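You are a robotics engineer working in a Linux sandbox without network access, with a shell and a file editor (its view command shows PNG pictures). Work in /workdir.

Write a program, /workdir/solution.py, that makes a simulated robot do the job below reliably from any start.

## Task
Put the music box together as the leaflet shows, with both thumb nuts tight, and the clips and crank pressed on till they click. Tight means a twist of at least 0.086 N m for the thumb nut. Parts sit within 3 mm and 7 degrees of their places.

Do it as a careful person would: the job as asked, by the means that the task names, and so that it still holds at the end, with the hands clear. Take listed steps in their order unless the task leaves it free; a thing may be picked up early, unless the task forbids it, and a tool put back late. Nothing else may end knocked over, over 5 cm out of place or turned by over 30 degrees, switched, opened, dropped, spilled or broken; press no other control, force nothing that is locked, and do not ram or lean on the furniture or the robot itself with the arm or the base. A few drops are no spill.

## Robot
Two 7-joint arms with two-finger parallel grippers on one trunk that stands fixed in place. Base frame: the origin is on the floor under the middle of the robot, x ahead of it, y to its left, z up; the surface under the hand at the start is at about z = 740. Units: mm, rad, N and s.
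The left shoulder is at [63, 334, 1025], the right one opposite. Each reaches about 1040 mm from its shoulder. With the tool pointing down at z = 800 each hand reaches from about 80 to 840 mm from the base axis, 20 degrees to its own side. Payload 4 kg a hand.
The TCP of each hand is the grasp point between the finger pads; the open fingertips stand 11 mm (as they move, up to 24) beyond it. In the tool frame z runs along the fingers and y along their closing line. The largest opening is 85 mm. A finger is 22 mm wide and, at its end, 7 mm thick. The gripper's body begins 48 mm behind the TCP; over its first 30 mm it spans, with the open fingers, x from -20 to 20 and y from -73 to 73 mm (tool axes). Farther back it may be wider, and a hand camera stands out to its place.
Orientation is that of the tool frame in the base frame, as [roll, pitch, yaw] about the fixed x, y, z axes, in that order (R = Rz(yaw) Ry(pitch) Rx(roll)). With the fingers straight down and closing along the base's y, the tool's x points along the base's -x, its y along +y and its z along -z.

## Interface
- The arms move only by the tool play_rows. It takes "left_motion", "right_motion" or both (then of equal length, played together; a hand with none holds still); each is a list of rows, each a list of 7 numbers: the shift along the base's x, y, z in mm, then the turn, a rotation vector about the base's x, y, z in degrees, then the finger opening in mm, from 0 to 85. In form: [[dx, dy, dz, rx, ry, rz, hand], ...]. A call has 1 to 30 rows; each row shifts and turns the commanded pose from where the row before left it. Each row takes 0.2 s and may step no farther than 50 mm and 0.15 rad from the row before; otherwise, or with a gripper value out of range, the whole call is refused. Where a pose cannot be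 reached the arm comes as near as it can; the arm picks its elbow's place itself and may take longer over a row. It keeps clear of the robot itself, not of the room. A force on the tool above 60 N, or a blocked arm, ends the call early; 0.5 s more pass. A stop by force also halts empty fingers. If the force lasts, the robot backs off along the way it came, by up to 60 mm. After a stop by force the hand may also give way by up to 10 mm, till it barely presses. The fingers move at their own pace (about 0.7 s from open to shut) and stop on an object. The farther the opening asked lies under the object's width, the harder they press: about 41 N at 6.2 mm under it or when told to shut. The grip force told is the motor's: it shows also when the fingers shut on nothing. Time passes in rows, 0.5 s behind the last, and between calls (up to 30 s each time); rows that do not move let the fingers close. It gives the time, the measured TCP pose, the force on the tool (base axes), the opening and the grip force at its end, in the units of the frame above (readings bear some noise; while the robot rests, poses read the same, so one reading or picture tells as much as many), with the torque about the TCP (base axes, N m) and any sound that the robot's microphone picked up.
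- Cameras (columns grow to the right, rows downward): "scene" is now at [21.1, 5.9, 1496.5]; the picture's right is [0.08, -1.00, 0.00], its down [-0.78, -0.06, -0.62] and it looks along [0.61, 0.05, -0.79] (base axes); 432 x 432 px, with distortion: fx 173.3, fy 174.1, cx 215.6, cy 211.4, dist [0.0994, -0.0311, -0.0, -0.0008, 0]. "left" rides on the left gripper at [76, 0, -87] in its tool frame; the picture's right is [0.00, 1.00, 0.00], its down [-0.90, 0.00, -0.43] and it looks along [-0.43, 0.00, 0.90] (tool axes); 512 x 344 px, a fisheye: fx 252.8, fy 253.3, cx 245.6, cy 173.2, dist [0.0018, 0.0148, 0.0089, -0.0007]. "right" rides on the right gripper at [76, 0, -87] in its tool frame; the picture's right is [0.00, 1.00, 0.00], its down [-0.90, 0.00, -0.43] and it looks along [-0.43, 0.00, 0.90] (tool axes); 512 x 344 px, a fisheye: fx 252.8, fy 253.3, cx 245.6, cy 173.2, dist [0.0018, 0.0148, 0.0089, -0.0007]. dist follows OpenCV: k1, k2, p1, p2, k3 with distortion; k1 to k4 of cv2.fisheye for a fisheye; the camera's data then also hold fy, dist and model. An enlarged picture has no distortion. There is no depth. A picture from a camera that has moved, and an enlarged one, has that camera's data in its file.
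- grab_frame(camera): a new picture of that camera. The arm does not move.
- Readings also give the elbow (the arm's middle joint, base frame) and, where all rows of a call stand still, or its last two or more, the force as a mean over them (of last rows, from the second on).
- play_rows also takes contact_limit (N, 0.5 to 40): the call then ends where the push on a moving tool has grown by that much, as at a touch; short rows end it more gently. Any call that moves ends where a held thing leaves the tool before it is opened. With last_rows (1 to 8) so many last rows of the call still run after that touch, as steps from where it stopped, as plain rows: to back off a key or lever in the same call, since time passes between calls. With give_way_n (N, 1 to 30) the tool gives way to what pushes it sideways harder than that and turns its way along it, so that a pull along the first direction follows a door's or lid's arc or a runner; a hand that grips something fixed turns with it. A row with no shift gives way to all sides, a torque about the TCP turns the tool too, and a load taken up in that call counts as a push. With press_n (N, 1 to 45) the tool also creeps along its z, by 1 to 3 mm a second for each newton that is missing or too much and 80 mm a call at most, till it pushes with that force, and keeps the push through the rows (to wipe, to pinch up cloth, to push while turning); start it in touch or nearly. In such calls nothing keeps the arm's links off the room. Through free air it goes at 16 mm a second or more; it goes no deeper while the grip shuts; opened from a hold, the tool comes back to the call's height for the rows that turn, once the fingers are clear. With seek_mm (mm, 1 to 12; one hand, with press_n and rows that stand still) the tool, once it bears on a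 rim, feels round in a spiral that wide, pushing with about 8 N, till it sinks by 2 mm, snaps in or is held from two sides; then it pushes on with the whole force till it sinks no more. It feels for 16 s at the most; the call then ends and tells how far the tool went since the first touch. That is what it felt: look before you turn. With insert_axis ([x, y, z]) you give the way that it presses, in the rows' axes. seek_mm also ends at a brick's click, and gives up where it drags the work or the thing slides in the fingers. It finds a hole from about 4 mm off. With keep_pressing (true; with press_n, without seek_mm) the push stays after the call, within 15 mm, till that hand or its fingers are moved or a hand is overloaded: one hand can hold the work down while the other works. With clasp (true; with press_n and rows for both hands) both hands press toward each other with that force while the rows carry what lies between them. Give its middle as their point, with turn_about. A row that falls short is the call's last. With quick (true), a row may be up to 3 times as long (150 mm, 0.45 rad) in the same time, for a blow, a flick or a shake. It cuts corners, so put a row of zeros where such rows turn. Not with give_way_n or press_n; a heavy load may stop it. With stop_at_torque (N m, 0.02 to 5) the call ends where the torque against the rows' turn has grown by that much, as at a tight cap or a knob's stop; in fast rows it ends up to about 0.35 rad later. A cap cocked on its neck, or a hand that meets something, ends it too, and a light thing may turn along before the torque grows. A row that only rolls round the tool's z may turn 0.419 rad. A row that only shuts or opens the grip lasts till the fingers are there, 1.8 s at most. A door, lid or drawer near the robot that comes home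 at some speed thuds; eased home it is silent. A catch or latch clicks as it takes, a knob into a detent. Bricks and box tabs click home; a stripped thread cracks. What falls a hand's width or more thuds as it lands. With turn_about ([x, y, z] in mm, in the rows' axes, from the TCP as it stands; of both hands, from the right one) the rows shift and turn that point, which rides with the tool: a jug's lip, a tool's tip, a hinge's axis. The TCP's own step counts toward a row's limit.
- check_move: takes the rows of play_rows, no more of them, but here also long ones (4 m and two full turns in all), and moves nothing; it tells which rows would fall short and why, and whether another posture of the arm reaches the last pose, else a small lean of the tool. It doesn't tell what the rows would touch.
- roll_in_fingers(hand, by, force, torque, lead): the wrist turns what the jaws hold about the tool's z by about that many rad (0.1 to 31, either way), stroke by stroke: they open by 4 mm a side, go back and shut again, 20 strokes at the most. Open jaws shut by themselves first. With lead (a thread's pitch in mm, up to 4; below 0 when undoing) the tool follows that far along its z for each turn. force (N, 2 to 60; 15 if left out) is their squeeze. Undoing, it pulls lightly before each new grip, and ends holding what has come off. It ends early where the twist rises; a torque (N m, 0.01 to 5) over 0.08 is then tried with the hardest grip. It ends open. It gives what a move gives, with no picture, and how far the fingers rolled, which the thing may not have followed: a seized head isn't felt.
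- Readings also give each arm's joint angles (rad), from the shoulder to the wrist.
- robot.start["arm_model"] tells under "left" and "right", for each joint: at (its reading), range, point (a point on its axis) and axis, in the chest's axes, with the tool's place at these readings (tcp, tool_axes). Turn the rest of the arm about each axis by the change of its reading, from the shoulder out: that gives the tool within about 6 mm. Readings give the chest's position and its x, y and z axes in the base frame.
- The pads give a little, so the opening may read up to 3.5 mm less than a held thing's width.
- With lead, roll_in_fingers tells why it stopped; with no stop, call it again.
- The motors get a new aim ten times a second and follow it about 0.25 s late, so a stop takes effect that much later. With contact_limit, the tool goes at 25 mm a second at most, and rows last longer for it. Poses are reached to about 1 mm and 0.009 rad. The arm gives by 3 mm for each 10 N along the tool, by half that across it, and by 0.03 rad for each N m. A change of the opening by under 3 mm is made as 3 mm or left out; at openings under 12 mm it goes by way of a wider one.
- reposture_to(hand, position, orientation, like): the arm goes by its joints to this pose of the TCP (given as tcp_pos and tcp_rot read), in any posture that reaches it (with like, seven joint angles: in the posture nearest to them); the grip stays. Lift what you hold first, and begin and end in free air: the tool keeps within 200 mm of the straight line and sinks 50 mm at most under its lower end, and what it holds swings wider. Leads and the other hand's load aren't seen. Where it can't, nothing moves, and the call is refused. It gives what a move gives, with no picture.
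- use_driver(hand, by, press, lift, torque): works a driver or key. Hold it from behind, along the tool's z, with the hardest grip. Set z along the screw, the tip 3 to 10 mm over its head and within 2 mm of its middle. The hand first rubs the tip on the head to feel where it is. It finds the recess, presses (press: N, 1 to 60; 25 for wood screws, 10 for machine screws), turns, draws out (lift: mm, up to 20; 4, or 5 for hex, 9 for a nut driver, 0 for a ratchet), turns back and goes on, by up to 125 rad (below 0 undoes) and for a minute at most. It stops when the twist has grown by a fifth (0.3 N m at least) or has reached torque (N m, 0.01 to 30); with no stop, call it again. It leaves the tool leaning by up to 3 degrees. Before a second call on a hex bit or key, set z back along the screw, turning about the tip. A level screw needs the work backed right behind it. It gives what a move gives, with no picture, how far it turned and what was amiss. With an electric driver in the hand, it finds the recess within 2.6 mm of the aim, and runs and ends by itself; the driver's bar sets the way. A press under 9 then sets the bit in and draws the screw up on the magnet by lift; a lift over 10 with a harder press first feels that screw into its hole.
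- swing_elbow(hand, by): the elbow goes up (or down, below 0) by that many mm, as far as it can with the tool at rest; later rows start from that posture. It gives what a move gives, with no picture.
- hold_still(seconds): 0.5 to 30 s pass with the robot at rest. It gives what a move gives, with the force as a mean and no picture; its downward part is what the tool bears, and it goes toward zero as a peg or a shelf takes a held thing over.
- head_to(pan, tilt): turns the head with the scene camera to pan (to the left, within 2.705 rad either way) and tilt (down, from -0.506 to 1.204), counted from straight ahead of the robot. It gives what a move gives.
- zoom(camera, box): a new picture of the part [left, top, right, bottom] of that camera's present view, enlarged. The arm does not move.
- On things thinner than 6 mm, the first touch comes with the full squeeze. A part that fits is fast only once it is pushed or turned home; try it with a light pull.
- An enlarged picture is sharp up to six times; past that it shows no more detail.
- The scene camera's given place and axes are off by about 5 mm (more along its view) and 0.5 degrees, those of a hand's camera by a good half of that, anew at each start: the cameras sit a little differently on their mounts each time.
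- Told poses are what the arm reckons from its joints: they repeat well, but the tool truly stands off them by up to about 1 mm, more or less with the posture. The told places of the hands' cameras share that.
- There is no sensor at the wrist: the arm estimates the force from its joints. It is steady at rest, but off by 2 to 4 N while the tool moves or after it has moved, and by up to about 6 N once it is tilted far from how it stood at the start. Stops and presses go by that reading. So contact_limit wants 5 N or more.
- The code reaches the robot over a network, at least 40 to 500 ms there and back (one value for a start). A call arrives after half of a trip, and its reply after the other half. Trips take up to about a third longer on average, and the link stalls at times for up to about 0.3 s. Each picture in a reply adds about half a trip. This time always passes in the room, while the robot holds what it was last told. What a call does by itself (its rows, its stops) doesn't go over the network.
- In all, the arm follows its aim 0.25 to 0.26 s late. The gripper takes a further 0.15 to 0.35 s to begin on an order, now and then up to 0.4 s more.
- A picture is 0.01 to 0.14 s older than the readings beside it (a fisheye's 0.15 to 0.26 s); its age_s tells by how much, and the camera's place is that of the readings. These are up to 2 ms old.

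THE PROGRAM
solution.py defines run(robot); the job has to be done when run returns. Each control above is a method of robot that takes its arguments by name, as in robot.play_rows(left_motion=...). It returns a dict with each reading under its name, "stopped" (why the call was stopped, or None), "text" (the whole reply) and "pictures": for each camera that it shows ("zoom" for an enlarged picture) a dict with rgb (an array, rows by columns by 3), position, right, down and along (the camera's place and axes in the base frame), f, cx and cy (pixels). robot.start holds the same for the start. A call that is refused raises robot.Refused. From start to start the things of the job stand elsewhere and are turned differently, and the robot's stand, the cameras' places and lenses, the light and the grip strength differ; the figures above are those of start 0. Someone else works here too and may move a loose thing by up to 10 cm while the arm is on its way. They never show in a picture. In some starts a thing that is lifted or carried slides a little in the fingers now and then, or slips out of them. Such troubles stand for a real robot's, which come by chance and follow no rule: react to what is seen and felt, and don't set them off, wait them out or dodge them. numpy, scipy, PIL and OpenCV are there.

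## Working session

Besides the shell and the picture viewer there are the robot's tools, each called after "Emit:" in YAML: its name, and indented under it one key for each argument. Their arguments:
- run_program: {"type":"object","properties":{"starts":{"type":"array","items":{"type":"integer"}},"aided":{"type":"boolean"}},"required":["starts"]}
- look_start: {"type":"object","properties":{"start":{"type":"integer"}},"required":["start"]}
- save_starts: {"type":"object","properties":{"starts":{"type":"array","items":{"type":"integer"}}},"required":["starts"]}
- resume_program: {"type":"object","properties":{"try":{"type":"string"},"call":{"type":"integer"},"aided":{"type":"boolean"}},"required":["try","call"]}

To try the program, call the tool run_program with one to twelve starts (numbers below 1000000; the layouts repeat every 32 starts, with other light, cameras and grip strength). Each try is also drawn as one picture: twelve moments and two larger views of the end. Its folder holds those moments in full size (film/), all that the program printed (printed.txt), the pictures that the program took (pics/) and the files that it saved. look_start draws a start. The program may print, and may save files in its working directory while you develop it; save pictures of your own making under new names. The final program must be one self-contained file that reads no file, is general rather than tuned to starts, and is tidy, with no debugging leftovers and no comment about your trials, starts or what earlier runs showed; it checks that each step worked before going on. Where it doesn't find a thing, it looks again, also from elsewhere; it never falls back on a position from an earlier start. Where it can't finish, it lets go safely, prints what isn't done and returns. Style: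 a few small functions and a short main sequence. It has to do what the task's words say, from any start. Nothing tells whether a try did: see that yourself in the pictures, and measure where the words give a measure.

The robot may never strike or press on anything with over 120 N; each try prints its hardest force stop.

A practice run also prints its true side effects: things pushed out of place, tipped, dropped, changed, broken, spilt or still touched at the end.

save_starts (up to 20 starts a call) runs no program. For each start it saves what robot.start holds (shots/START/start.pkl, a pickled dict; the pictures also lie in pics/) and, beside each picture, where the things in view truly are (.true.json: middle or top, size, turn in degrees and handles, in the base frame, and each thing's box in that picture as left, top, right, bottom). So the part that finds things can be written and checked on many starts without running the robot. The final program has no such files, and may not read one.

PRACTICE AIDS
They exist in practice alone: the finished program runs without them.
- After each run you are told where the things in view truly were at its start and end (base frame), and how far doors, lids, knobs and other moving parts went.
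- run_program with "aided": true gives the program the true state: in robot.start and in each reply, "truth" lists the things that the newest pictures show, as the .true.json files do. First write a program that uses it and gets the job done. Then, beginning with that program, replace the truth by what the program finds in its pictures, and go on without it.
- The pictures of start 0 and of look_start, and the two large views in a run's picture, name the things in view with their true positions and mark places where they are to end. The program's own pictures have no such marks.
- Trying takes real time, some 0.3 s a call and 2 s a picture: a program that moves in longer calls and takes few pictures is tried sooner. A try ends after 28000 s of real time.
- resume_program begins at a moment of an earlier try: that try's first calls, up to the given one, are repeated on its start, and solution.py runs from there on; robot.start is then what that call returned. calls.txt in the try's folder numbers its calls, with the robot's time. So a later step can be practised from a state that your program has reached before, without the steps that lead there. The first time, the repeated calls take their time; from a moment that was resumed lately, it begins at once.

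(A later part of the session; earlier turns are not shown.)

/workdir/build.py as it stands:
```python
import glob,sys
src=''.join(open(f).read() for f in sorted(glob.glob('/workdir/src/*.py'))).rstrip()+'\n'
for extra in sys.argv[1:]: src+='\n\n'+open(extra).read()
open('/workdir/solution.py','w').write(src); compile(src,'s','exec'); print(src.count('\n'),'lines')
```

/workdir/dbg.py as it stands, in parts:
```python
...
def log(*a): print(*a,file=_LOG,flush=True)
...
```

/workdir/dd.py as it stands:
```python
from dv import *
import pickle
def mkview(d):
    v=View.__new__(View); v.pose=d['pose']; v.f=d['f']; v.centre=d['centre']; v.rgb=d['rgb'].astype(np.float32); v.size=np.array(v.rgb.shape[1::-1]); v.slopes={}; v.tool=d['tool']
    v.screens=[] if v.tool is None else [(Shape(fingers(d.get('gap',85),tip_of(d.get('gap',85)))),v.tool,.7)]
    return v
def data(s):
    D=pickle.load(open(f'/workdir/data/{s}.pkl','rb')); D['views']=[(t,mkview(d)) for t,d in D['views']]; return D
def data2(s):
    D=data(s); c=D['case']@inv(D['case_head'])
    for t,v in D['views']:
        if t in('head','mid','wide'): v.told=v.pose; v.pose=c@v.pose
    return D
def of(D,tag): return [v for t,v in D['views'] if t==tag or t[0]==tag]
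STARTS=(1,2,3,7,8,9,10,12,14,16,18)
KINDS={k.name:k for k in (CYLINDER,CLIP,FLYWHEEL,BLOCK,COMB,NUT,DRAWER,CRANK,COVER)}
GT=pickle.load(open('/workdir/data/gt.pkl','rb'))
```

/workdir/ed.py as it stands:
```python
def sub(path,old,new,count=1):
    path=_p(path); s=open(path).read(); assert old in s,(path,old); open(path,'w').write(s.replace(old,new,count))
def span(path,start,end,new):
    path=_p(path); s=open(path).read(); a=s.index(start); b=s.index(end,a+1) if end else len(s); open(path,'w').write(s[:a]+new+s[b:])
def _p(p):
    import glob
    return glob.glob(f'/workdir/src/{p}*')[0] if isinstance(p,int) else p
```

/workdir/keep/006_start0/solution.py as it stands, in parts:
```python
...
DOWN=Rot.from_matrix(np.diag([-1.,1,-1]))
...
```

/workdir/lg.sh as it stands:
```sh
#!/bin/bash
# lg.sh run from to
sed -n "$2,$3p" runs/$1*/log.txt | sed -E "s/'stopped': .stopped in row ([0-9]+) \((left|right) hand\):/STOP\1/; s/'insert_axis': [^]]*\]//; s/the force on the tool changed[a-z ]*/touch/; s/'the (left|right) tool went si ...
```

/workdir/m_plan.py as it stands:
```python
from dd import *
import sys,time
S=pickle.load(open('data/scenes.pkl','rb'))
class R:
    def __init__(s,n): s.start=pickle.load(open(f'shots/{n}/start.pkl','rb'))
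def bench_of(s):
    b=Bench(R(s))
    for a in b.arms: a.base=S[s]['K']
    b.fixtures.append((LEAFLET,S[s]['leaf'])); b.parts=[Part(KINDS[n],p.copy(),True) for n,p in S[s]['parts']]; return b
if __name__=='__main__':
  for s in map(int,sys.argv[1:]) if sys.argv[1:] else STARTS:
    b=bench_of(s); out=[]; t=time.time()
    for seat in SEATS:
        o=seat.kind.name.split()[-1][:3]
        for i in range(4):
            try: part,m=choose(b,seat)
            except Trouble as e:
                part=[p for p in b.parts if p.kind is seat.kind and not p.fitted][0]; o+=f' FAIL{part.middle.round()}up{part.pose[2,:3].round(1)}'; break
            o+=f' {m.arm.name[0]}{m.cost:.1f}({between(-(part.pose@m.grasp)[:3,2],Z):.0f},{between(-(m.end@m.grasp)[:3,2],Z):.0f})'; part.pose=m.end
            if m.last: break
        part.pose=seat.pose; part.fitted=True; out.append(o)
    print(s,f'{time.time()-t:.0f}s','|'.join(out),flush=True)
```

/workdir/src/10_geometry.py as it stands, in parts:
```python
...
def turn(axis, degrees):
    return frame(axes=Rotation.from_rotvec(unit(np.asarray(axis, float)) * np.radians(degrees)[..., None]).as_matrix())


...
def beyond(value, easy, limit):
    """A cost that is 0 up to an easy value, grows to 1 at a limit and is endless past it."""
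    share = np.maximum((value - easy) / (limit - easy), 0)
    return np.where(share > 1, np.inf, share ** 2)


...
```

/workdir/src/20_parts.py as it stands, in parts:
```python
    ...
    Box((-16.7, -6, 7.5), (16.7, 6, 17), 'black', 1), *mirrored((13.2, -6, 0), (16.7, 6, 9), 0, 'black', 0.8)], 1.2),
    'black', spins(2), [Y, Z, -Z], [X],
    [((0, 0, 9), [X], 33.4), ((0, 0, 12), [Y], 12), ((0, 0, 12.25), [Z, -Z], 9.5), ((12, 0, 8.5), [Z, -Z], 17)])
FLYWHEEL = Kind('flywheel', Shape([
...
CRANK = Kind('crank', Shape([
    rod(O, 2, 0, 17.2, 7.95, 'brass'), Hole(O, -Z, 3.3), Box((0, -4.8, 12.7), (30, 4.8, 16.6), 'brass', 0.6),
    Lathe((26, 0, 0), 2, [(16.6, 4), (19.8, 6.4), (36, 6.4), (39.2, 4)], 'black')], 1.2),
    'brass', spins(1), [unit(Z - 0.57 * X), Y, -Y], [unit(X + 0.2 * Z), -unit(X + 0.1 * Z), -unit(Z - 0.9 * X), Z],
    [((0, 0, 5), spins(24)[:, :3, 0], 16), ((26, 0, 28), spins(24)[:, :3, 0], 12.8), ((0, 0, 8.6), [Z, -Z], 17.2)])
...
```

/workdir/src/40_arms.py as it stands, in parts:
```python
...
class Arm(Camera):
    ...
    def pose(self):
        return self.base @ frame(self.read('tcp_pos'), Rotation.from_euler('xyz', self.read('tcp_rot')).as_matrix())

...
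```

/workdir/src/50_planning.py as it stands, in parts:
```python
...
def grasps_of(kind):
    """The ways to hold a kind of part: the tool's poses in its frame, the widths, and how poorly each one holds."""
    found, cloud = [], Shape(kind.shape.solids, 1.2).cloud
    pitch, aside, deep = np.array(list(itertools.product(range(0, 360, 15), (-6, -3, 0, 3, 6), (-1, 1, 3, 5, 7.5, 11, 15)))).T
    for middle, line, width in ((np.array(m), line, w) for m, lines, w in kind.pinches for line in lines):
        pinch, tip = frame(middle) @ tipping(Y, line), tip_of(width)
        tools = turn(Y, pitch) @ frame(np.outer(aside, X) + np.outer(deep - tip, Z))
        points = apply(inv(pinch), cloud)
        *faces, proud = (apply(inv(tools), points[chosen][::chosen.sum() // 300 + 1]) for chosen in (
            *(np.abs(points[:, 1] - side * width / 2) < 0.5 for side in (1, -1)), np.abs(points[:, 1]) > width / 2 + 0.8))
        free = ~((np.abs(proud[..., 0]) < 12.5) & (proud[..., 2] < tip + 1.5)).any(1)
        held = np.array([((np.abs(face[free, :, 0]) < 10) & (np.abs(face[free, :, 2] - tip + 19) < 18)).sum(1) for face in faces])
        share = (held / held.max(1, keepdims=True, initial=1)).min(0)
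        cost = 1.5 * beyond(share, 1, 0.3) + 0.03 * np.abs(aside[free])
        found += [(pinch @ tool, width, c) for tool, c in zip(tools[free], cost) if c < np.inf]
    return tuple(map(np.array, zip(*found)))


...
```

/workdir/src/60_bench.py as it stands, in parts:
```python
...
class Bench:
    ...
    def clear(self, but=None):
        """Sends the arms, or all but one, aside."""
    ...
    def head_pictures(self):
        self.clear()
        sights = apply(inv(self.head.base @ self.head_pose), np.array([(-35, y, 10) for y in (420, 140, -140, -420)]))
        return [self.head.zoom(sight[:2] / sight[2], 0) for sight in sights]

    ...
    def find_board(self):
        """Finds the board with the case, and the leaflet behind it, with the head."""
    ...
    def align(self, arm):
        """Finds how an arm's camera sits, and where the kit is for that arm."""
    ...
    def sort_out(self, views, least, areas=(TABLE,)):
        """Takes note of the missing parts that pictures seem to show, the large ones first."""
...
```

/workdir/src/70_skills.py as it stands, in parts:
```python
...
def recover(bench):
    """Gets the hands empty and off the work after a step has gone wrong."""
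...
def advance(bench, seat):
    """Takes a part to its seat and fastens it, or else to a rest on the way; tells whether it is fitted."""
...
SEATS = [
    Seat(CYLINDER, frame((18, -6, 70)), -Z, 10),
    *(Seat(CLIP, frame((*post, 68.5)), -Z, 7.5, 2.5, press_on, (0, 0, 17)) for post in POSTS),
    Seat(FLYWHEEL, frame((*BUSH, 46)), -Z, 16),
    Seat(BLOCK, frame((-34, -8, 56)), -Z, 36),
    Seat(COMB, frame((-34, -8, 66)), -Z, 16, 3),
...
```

```bash
cd /workdir && python3 - <<'EOF'
from ed import *
sub(20,"[Y, Z, -Z], [X],\n    [((0, 0, 9), [X], 33.4), ((0, 0, 12), [Y], 12),","[Y, Z, -Z, X], [],\n    [((0, 0, 9), [X], 33.4), ((3, 0, 11), [Y, -Y], 12),")
sub(50,"cost = 1.5 * beyond(share, 1, 0.3)","cost = 2 * beyond(share, 1, 0.18)")
EOF
(python3 m_plan.py 7 14 > /tmp/a.txt 2>&1 &  python3 m_plan.py 10 12 > /tmp/b.txt 2>&1; wait; cat /tmp/a.txt /tmp/b.txt | sed -E 's/\|fly.*\|dra[^|]*//; s/\|cov.*//')
cat > x2.py <<'EOF'
def run(robot):
    bench=Bench(robot)
    try:
        if abs(robot.start['left_tcp_pos'][0]-470.1)+abs(robot.start['right_tcp_pos'][0]-373.5)>.5:
            SEATS[9].pose=SEATS[9].pose@turn(Z,90); log('ARM DOWN')
        bench.find_board(); bench.sort_out(bench.head_pictures(),.53)
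        for arm in bench.arms[::-1]: bench.align(arm)
        for seat in SEATS[:3]+SEATS[9:10]:
            log('=====',seat.kind.name)
            for i in range(4):
                try:
                    if advance(bench,seat): break
                except Trouble as t:
                    log('TROUBLE',t); print(t); recover(bench)
                    if seat.kind in(CRANK,): break
        bench.clear()
    except Exception: log(traceback.format_exc()); print('crash')
    log('cpu',_time.process_time()-_T0)
EOF
python3 build.py dbg.py x2.py
```

```text
7 67s cyl l0.7(1,0)|cli l5.6(2,0) l2.4(30,60)|cli l10.2(31,60) r4.0(45,45) r0.3(0,0)|cra r4.8(23,23) r2.1(45,47)
14 35s cyl l0.8(31,30)|cli l2.5(25,60)|cli l4.5(2,0) l2.5(45,45)|cra FAIL[ 107. -274.    6.]up[0. 1. 0.]
10 66s cyl l0.8(31,30)|cli l2.5(32,60)|cli r11.8(14,15) l9.1(45,45) r4.1(45,45) r0.4(0,0)|cra r3.8(1,0) r2.3(52,45)
12 42s cyl l0.7(0,0)|cli l2.6(31,60)|cli FAIL[138. 127.  -1.]up[ 0.  0. -1.]|cra r3.6(1,0) r2.1(45,47)
1555 lines
```

Emit:
run_program:
  starts: [0,18]
  aided: true

```text
start 0: the program ran to its end; ended at 325 s after 132 calls; force stops 0; side effects: none; picture: runs/012_start0/film.png
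truly, at the start (base frame, mm): pin cylinder middle [675.0, 388.0, 772.0], turned 5.0 degrees; comb block middle [500.0, 132.0, 758.0], turned 115.0 degrees; steel comb middle [500.0, 282.0, 759.0], turned -85.0 degrees; flywheel middle [460.0, -65.0, 767.0], turned -6.0 degrees; trinket drawer middle [503.0, -315.0, 764.0], turned -47.0 degrees; clear cover middle [715.0, -190.0, 789.0], turned 52.0 degrees; bearing clip middle [758.0, 312.0, 746.0], turned 167.0 degrees; bearing clip middle [499.0, 397.0, 754.0], turned 124.0 degrees; thumb nut middle [523.0, 479.0, 755.0], turned 147.0 degrees; thumb nut middle [426.0, 167.0, 752.0], turned -135.0 degrees; crank middle [581.0, -188.0, 763.0], turned 55.0 degrees; music box work board middle [600.0, 79.0, 758.0], turned -85.0 degrees; music box case middle [645.0, 83.0, 789.0], turned -85.0 degrees
truly, at the end (base frame, mm): pin cylinder middle [666.0, 52.0, 818.0], turned -177.0 degrees; comb block middle [500.0, 132.0, 758.0], turned 115.0 degrees; steel comb middle [501.0, 282.0, 759.0], turned -85.0 degrees; flywheel middle [461.0, -66.0, 767.0], turned -6.0 degrees; trinket drawer middle [503.0, -315.0, 764.0], turned -47.0 degrees; clear cover middle [717.0, -182.0, 789.0], turned 47.0 degrees; bearing clip middle [758.0, 312.0, 746.0], turned 167.0 degrees; bearing clip middle [661.0, 135.0, 825.0], turned 94.0 degrees; thumb nut middle [524.0, 479.0, 755.0], turned 147.0 degrees; thumb nut middle [426.0, 167.0, 752.0], turned -136.0 degrees; crank middle [686.0, -45.0, 755.0], turned -52.0 degrees
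no hand can get at the bearing clip as it lies
no hand can get at the bearing clip as it lies
no hand can get at the bearing clip as it lies
no hand can get at the bearing clip as it lies
the crank does not click

start 18: the program ran to its end; ended at 391 s after 181 calls; force stops 0; side effects: none; picture: runs/012_start18/film.png
truly, at the start (base frame, mm): pin cylinder middle [628.0, 289.0, 772.0], turned 2.0 degrees; comb block middle [705.0, -98.0, 757.0], turned 6.0 degrees; steel comb middle [447.0, 192.0, 759.0], turned -88.0 degrees; flywheel middle [398.0, -450.0, 759.0], turned 50.0 degrees; trinket drawer middle [498.0, -385.0, 767.0], turned -102.0 degrees; clear cover middle [675.0, -373.0, 789.0], turned 169.0 degrees; bearing clip middle [585.0, 154.0, 754.0], turned -36.0 degrees; bearing clip middle [387.0, 314.0, 754.0], turned 11.0 degrees; thumb nut middle [658.0, 138.0, 755.0], turned 90.0 degrees; thumb nut middle [494.0, 128.0, 755.0], turned -60.0 degrees; crank middle [484.0, -298.0, 763.0], turned -72.0 degrees; music box case middle [582.0, -14.0, 789.0], turned -88.0 degrees; music box work board middle [537.0, -15.0, 758.0], turned -88.0 degrees
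truly, at the end (base frame, mm): pin cylinder middle [603.0, -37.0, 818.0], turned 2.0 degrees; comb block middle [707.0, -98.0, 757.0], turned 5.0 degrees; steel comb middle [448.0, 192.0, 759.0], turned -88.0 degrees; flywheel middle [398.0, -450.0, 759.0], turned 50.0 degrees; trinket drawer middle [499.0, -385.0, 766.0], turned -102.0 degrees; clear cover middle [676.0, -373.0, 789.0], turned 169.0 degrees; bearing clip middle [604.0, -66.0, 825.0], turned -89.0 degrees; bearing clip middle [600.0, 45.0, 825.0], turned 95.0 degrees; thumb nut middle [659.0, 138.0, 755.0], turned 90.0 degrees; thumb nut middle [495.0, 128.0, 755.0], turned -60.0 degrees; crank middle [607.0, -137.0, 806.0], turned 2.0 degrees
```

```bash
cd /workdir; for r in 012_start0 012_start18; do ls -l --time-style=full-iso runs/$r/d001.jpg runs/$r/log.txt | awk '{print $7}' | cut -c1-8; grep -E 'heard|ARM|cpu [0-9]+\.' runs/$r/log.txt | cut -c1-8,40-130; n=$(grep -n '===== crank' runs/$r/log.txt | cut -d: -f1); ./lg.sh $r $((n+10)) 400 150; done
```

```text
22:53:42
23:02:16
82 l pla.23 109.18] F[-6.8  1.2 20.1] g0.0/31 dj0.63 {'press_n': 20, 'insert_axis': [-1.80674293171
cpu 50.8
102 r n14 d[ -8.69 11.39 -26.65] -> [ -82.39 -288.83 31.88] F[-1.1 0.8 1.2] g23.2/0 {cl: 7} 
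103 r n3 -> [ -82.2 -289.05 31.98] F[-1.1 0.6 1.3] g12.7/41 
104 r n12 d[ 7.85 -9.59 22.8 ] -> [ -74.85 -299.78 54.98] F[-2.5 -0.1 -0.5] g12.7/40 {cl: 15} 
 d28 match crank 0.92 at [ -79.83 -274.34 38.55] moved [-0.14 -0.04 -0. ] [0.36 0.67 0.15]
106 r swin n1 d[0 0 0] -> [ -74.92 -299.47 54.98] F[-2.8 -0.9 0.8] g12.7/41 {'by': 77.03172604334304} 
107 r n21 d[ 57.2 146.83 71.31] -> [ -5.93 -158.1 126.18] F[-2. 0. -0.4] g12.7/41 
 d29 match case 0.75 at [-1.87 2.83 41.91] moved [-2.08 1.82 -0.59] [-0.06 0.03 0.01]
109 r n5 d[ -0.96 -20.02 -39.89] -> [ -8.57 -178.15 86.08] F[-0.6 0.9 -0.6] g12.7/40 
110 l n3 -> [-277.29 500.19 289.78] F[-1.1 -0.2 0.4] g0.0/33 
111 l n20 d[ 328.65 -418.51 -171.18] -> [ 16.73 57.84 117.98] F[-1.4 -0.6 2.9] g0.0/33 
112 l n6 d[ 0.55 -0.81 -10.38] -> [ 17.01 57.62 111.88] F[-4. 1. 8.9] g0.0/31 {cl: 7} 
113 l n7 -> [ 17.01 57.62 111.38] F[-15.7 5.7 40. ] g0.0/31 {'press_n': 40, , 'keep_pressing': True} 
 d30 match crank 0.88 at [ 0.24 -153.98 70.92] moved [-0.06 0.1 -0.06] [0.44 0.43 0.34]
 d31 match case 0.82 at [-2.11 4.21 42.06] moved [-0.23 1.42 -0.44] [-0.69 -0.04 0.14]
116 r n3 d[-0. 11.36 0.53] -> [ -7.21 -167.63 87.38] F[-2.4 0.1 -0.8] g12.7/41 
 d32 match crank 0.92 at [ 2.11 -143.53 70.25] moved [-0.43 0.46 -0.6 ] [ 0.02 0.04 -0.14]
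 d33 match case 0.80 at [-2.05 4.23 42.47] moved [ 0.03 0.54 -0.03] [-0.32 0.02 -0.03]
119 r n2 d[-1.1 0.35 -0.12] -> [ -8.34 -166.73 87.28] F[-0.6 0.6 -1.3] g12.7/41 
120 r n9 d[-0.8 13.52 -0.09] -> [ -7.87 -154.83 86.78] F[-0.9 -2.4 -0.7] g12.7/40 {cl: 7} 
121 r n3 -> [ -8.38 -153.59 86.58] F[-1.8 0.1 0.4] g19.6/0 
122 r n13 d[ 7.51 0.54 29.04] -> [ -0.96 -153.69 115.58] F[-1.1 0.5 0.2] g19.2/0 {cl: 15} 
123 r n3 -> [ -0.86 -153.7 115.68] F[-1.6 0.7 0.4] g0.0/29 
124 r n8 d[ 14.54 0.54 -27.89] -> [ 13.09 -154.93 87.78] F[-0.5 -0.1 -0.3] g0.0/29 
125 r n9 d[-0.55 17.6 0.01] -> [ 15.19 -138.95 87.58] F[-0.4 -3. 0.6] g0.0/31 {cl: 7} 
126 r n4 d[ 1.28 -19.96 -0. ] -> [ 13.94 -156.81 88.28] F[ 0. -0.3 -0.1] g0.0/29 
127 l n4 d[ 0. -0. 30.] -> [ 17.16 56.9 114.98] F[-1.3 0.3 2.6] g0.0/33 
128 l n6 d[-11.87 149.53 80. ] -> [ 17.64 207.04 195.68] F[-2.3 1.2 0.1] g0.0/33 
129 l repo n1 d[0 0 0] -> [-277.19 500.19 290.08] F[-1.3 -1.6 1.5] g0.0/33 
TROUBLE the crank does not click
130 r n12 d[ 0. 0. 25.] -> [ 13.36 -156.56 112.38] F[-1. 0. -1.2] g0.0/29 {cl: 15} 
131 r n22 d[-342.6 -487.3 178.5] -> [-367.05 -613.51 291.18] F[-1. -0.9 0.1] g0.0/29 
132 r repo n1 d[0 0 0] -> [-368.24 -614.52 290.48] F[-0.2 -0.2 -0.2] g0.0/29 
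cpu 50.897741218
22:53:39
23:04:44
ARM DOWN
81 l pla.98 109.43] F[-5.9  3.6 20.6] g0.0/31 dj0.67 {'press_n': 20, 'insert_axis': [-2.59882559507
129 r pl1.3  109.26] F[-4.8 -3.9 19.9] g0.0/31 dj0.17 {'press_n': 20, 'insert_axis': [-9.2105210907
170 r pl142.92   87.26] F[ -0.4 -31.1   2.7] g0.0/31 dj0.40 {'press_n': 33, 'insert_axis': [-0.0337
cpu 64.1
145 r n3 -> [ -85.05 -274.51 29.66] F[ 2.7 -1. -1. ] g16.0/41 
146 r n11 d[ 0.43 -0.06 24.81] -> [ -84.26 -275.03 54.26] F[ 2.2 -1.9 -3.3] g16.0/41 {cl: 15} 
 d39 match crank 0.91 at [-108.98 -282.37 38.99] moved [-2.16 -0.63 -0.3 ] [ 0.22 -0.13 0.11]
148 r n15 d[ 98.4 144.24 73.28] -> [ 18.41 -134.04 127.56] F[ 2.2 0.5 -0.8] g16.0/41 
 d40 match case 0.83 at [-0.14 2.28 42.6 ] moved [-0.04 0.76 0.1 ] [-0.02 0.23 0.08]
150 r n5 d[ 0.73 -20.98 -40.02] -> [ 17.68 -154.93 87.26] F[ 2.5 -0.3 -4. ] g16.0/40 
151 l n3 -> [-233.77 580.97 291.13] F[-0.2 -0.4 -0.7] g0.0/33 
152 l n21 d[ 266.75 -516.42 -172.54] -> [ 16.55 56.65 118.13] F[-0.5 0.6 -1.8] g0.0/33 
153 l n6 d[ 1.05 0.28 -10.54] -> [ 17.65 56.72 112.13] F[-1.1 0. 4.1] g0.0/31 {cl: 7} 
154 l n7 -> [ 17.66 57.02 111.53] F[-13.7 7.7 40.2] g0.0/31 {'press_n': 40, , 'keep_pressing': True} 
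 d41 match crank 0.94 at [ 17.02 -153.78 58.5 ] moved [0.12 0.2 0.29] [ 0.14 -0.15 -0.38]
 d42 match case 0.84 at [ 0.15 2.17 42.9 ] moved [ 0.46 -0.09 0.4 ] [ 0.12 0.48 -0.04]
157 r n3 d[ 2.37 8.74 -0.66] -> [ 21.07 -145.23 87.16] F[ 1.3 -1.1 -4.3] g16.0/40 
 d43 match crank 0.91 at [ 20.85 -144.47 57.68] moved [ 0.13 -0.14 0.11] [-0.01 0.44 0.07]
 d44 match case 0.84 at [ 0.31 2.36 42.85] moved [0.52 0.1 0.35] [ 0.1 0.32 -0.01]
160 r n2 d[-1.66 -0.89 -0.09] -> [ 19.33 -146.78 87.16] F[ 2.1 0.1 -4.1] g16.0/41 
161 r n10 d[-0.43 14.71 -0.06] -> [ 19.52 -143.58 86.56] F[ 2.2 -0.5 -1.8] g16.0/41 {cl: 7} {STOP7 touch'}
162 r n7 -> [ 19.14 -132.97 84.96] F[ 2.6 -3.8 -3.4] g16.0/41 {'press_n': 10, , 'seek_mm': 2.5} {STOP7 it sank and bears again, or is held from two', 
163 r n3 -> [ 19.34 -132.87 84.66] F[ 2.8 -2.1 -2.7] g22.8/0 
164 r n13 d[-0.52 -0.01 30. ] -> [ 18.95 -132.46 115.26] F[ 2.9 1.3 -4. ] g22.8/0 {cl: 15} 
165 r n3 -> [ 19.15 -132.47 115.06] F[ 3.3 1.4 -3.2] g0.0/32 
166 r n26 d[ 0.29 -23.07 -27.27] -> [ 18.38 -154.85 88.76] F[ 1.6 -0.5 -2.2] g0.0/33 
167 r n8 d[-0.19 16.32 -0.97] -> [ 19.23 -146.47 87.36] F[ 2. -1.7 -1.1] g0.0/31 {cl: 7} {STOP8 touch'}
168 r n5 d[-0.79 7.92 0.43] -> [ 19.55 -146.08 87.86] F[ 2.4 -2.5 -0.2] g0.0/31 {cl: 7} {STOP5 touch'}
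169 r n7 -> [ 19.49 -144.58 87.86] F[ -1.5 -20.4 2.1] g0.0/31 {'press_n': 20, } 
170 r n7 -> [ 20.84 -142.92 87.26] F[ -0.4 -31.1 2.7] g0.0/31 {'press_n': 33, } {'heard': 'snap'}
171 r n5 d[ 0.67 -19.99 0. ] -> [ 20.53 -143.21 87.16] F[ 2. -11.7 -0.4] g0.0/31 
172 l n4 d[ 0. 0. 30.] -> [ 18.06 57.01 113.13] F[-0.3 0.8 -1.1] g0.0/32 
173 l n6 d[ -4.43 149.93 80. ] -> [ 18.2 207.27 193.53] F[-0.7 0. -2.8] g0.0/33 
174 l repo n1 d[0 0 0] -> [-234.87 581.11 291.23] F[ 0.5 0.1 -0.5] g0.0/32 
175 r n8 d[ 32.27 11.92 107. ] -> [ 52.52 -124.16 194.76] F[ 2.7 -0.9 -0.4] g0.0/33 
176 r n2 d[ 0.97 -5.38 -1.2 ] -> [ 52.87 -128.97 194.06] F[ 2.5 0.4 -1.7] g0.0/33 
177 r n3 -> [ 52.87 -128.97 193.96] F[ 2.6 0.3 -1.8] g85.2/0 
179 r n6 d[-81.88 -16.07 -6.17] -> [ -29.97 -142.7 187.36] F[ 1.5 0.4 -2. ] g85.2/0 
 d45 match case 0.77 at [ 1.59 8.59 42.74] moved [1.52 6.15 0.24] [-0.19 0.18 0.52]
 d46 match crank 0.80 at [ 21.32 -123.13 57.31] moved [-0.17 0.59 -1.09] [ 0. -3.12 -0.39]
181 r repo n1 d[0 0 0] -> [-267.51 -537.66 290.46] F[ 2.2 -0.5 -2.8] g85.2/0 
cpu 64.16494026
```

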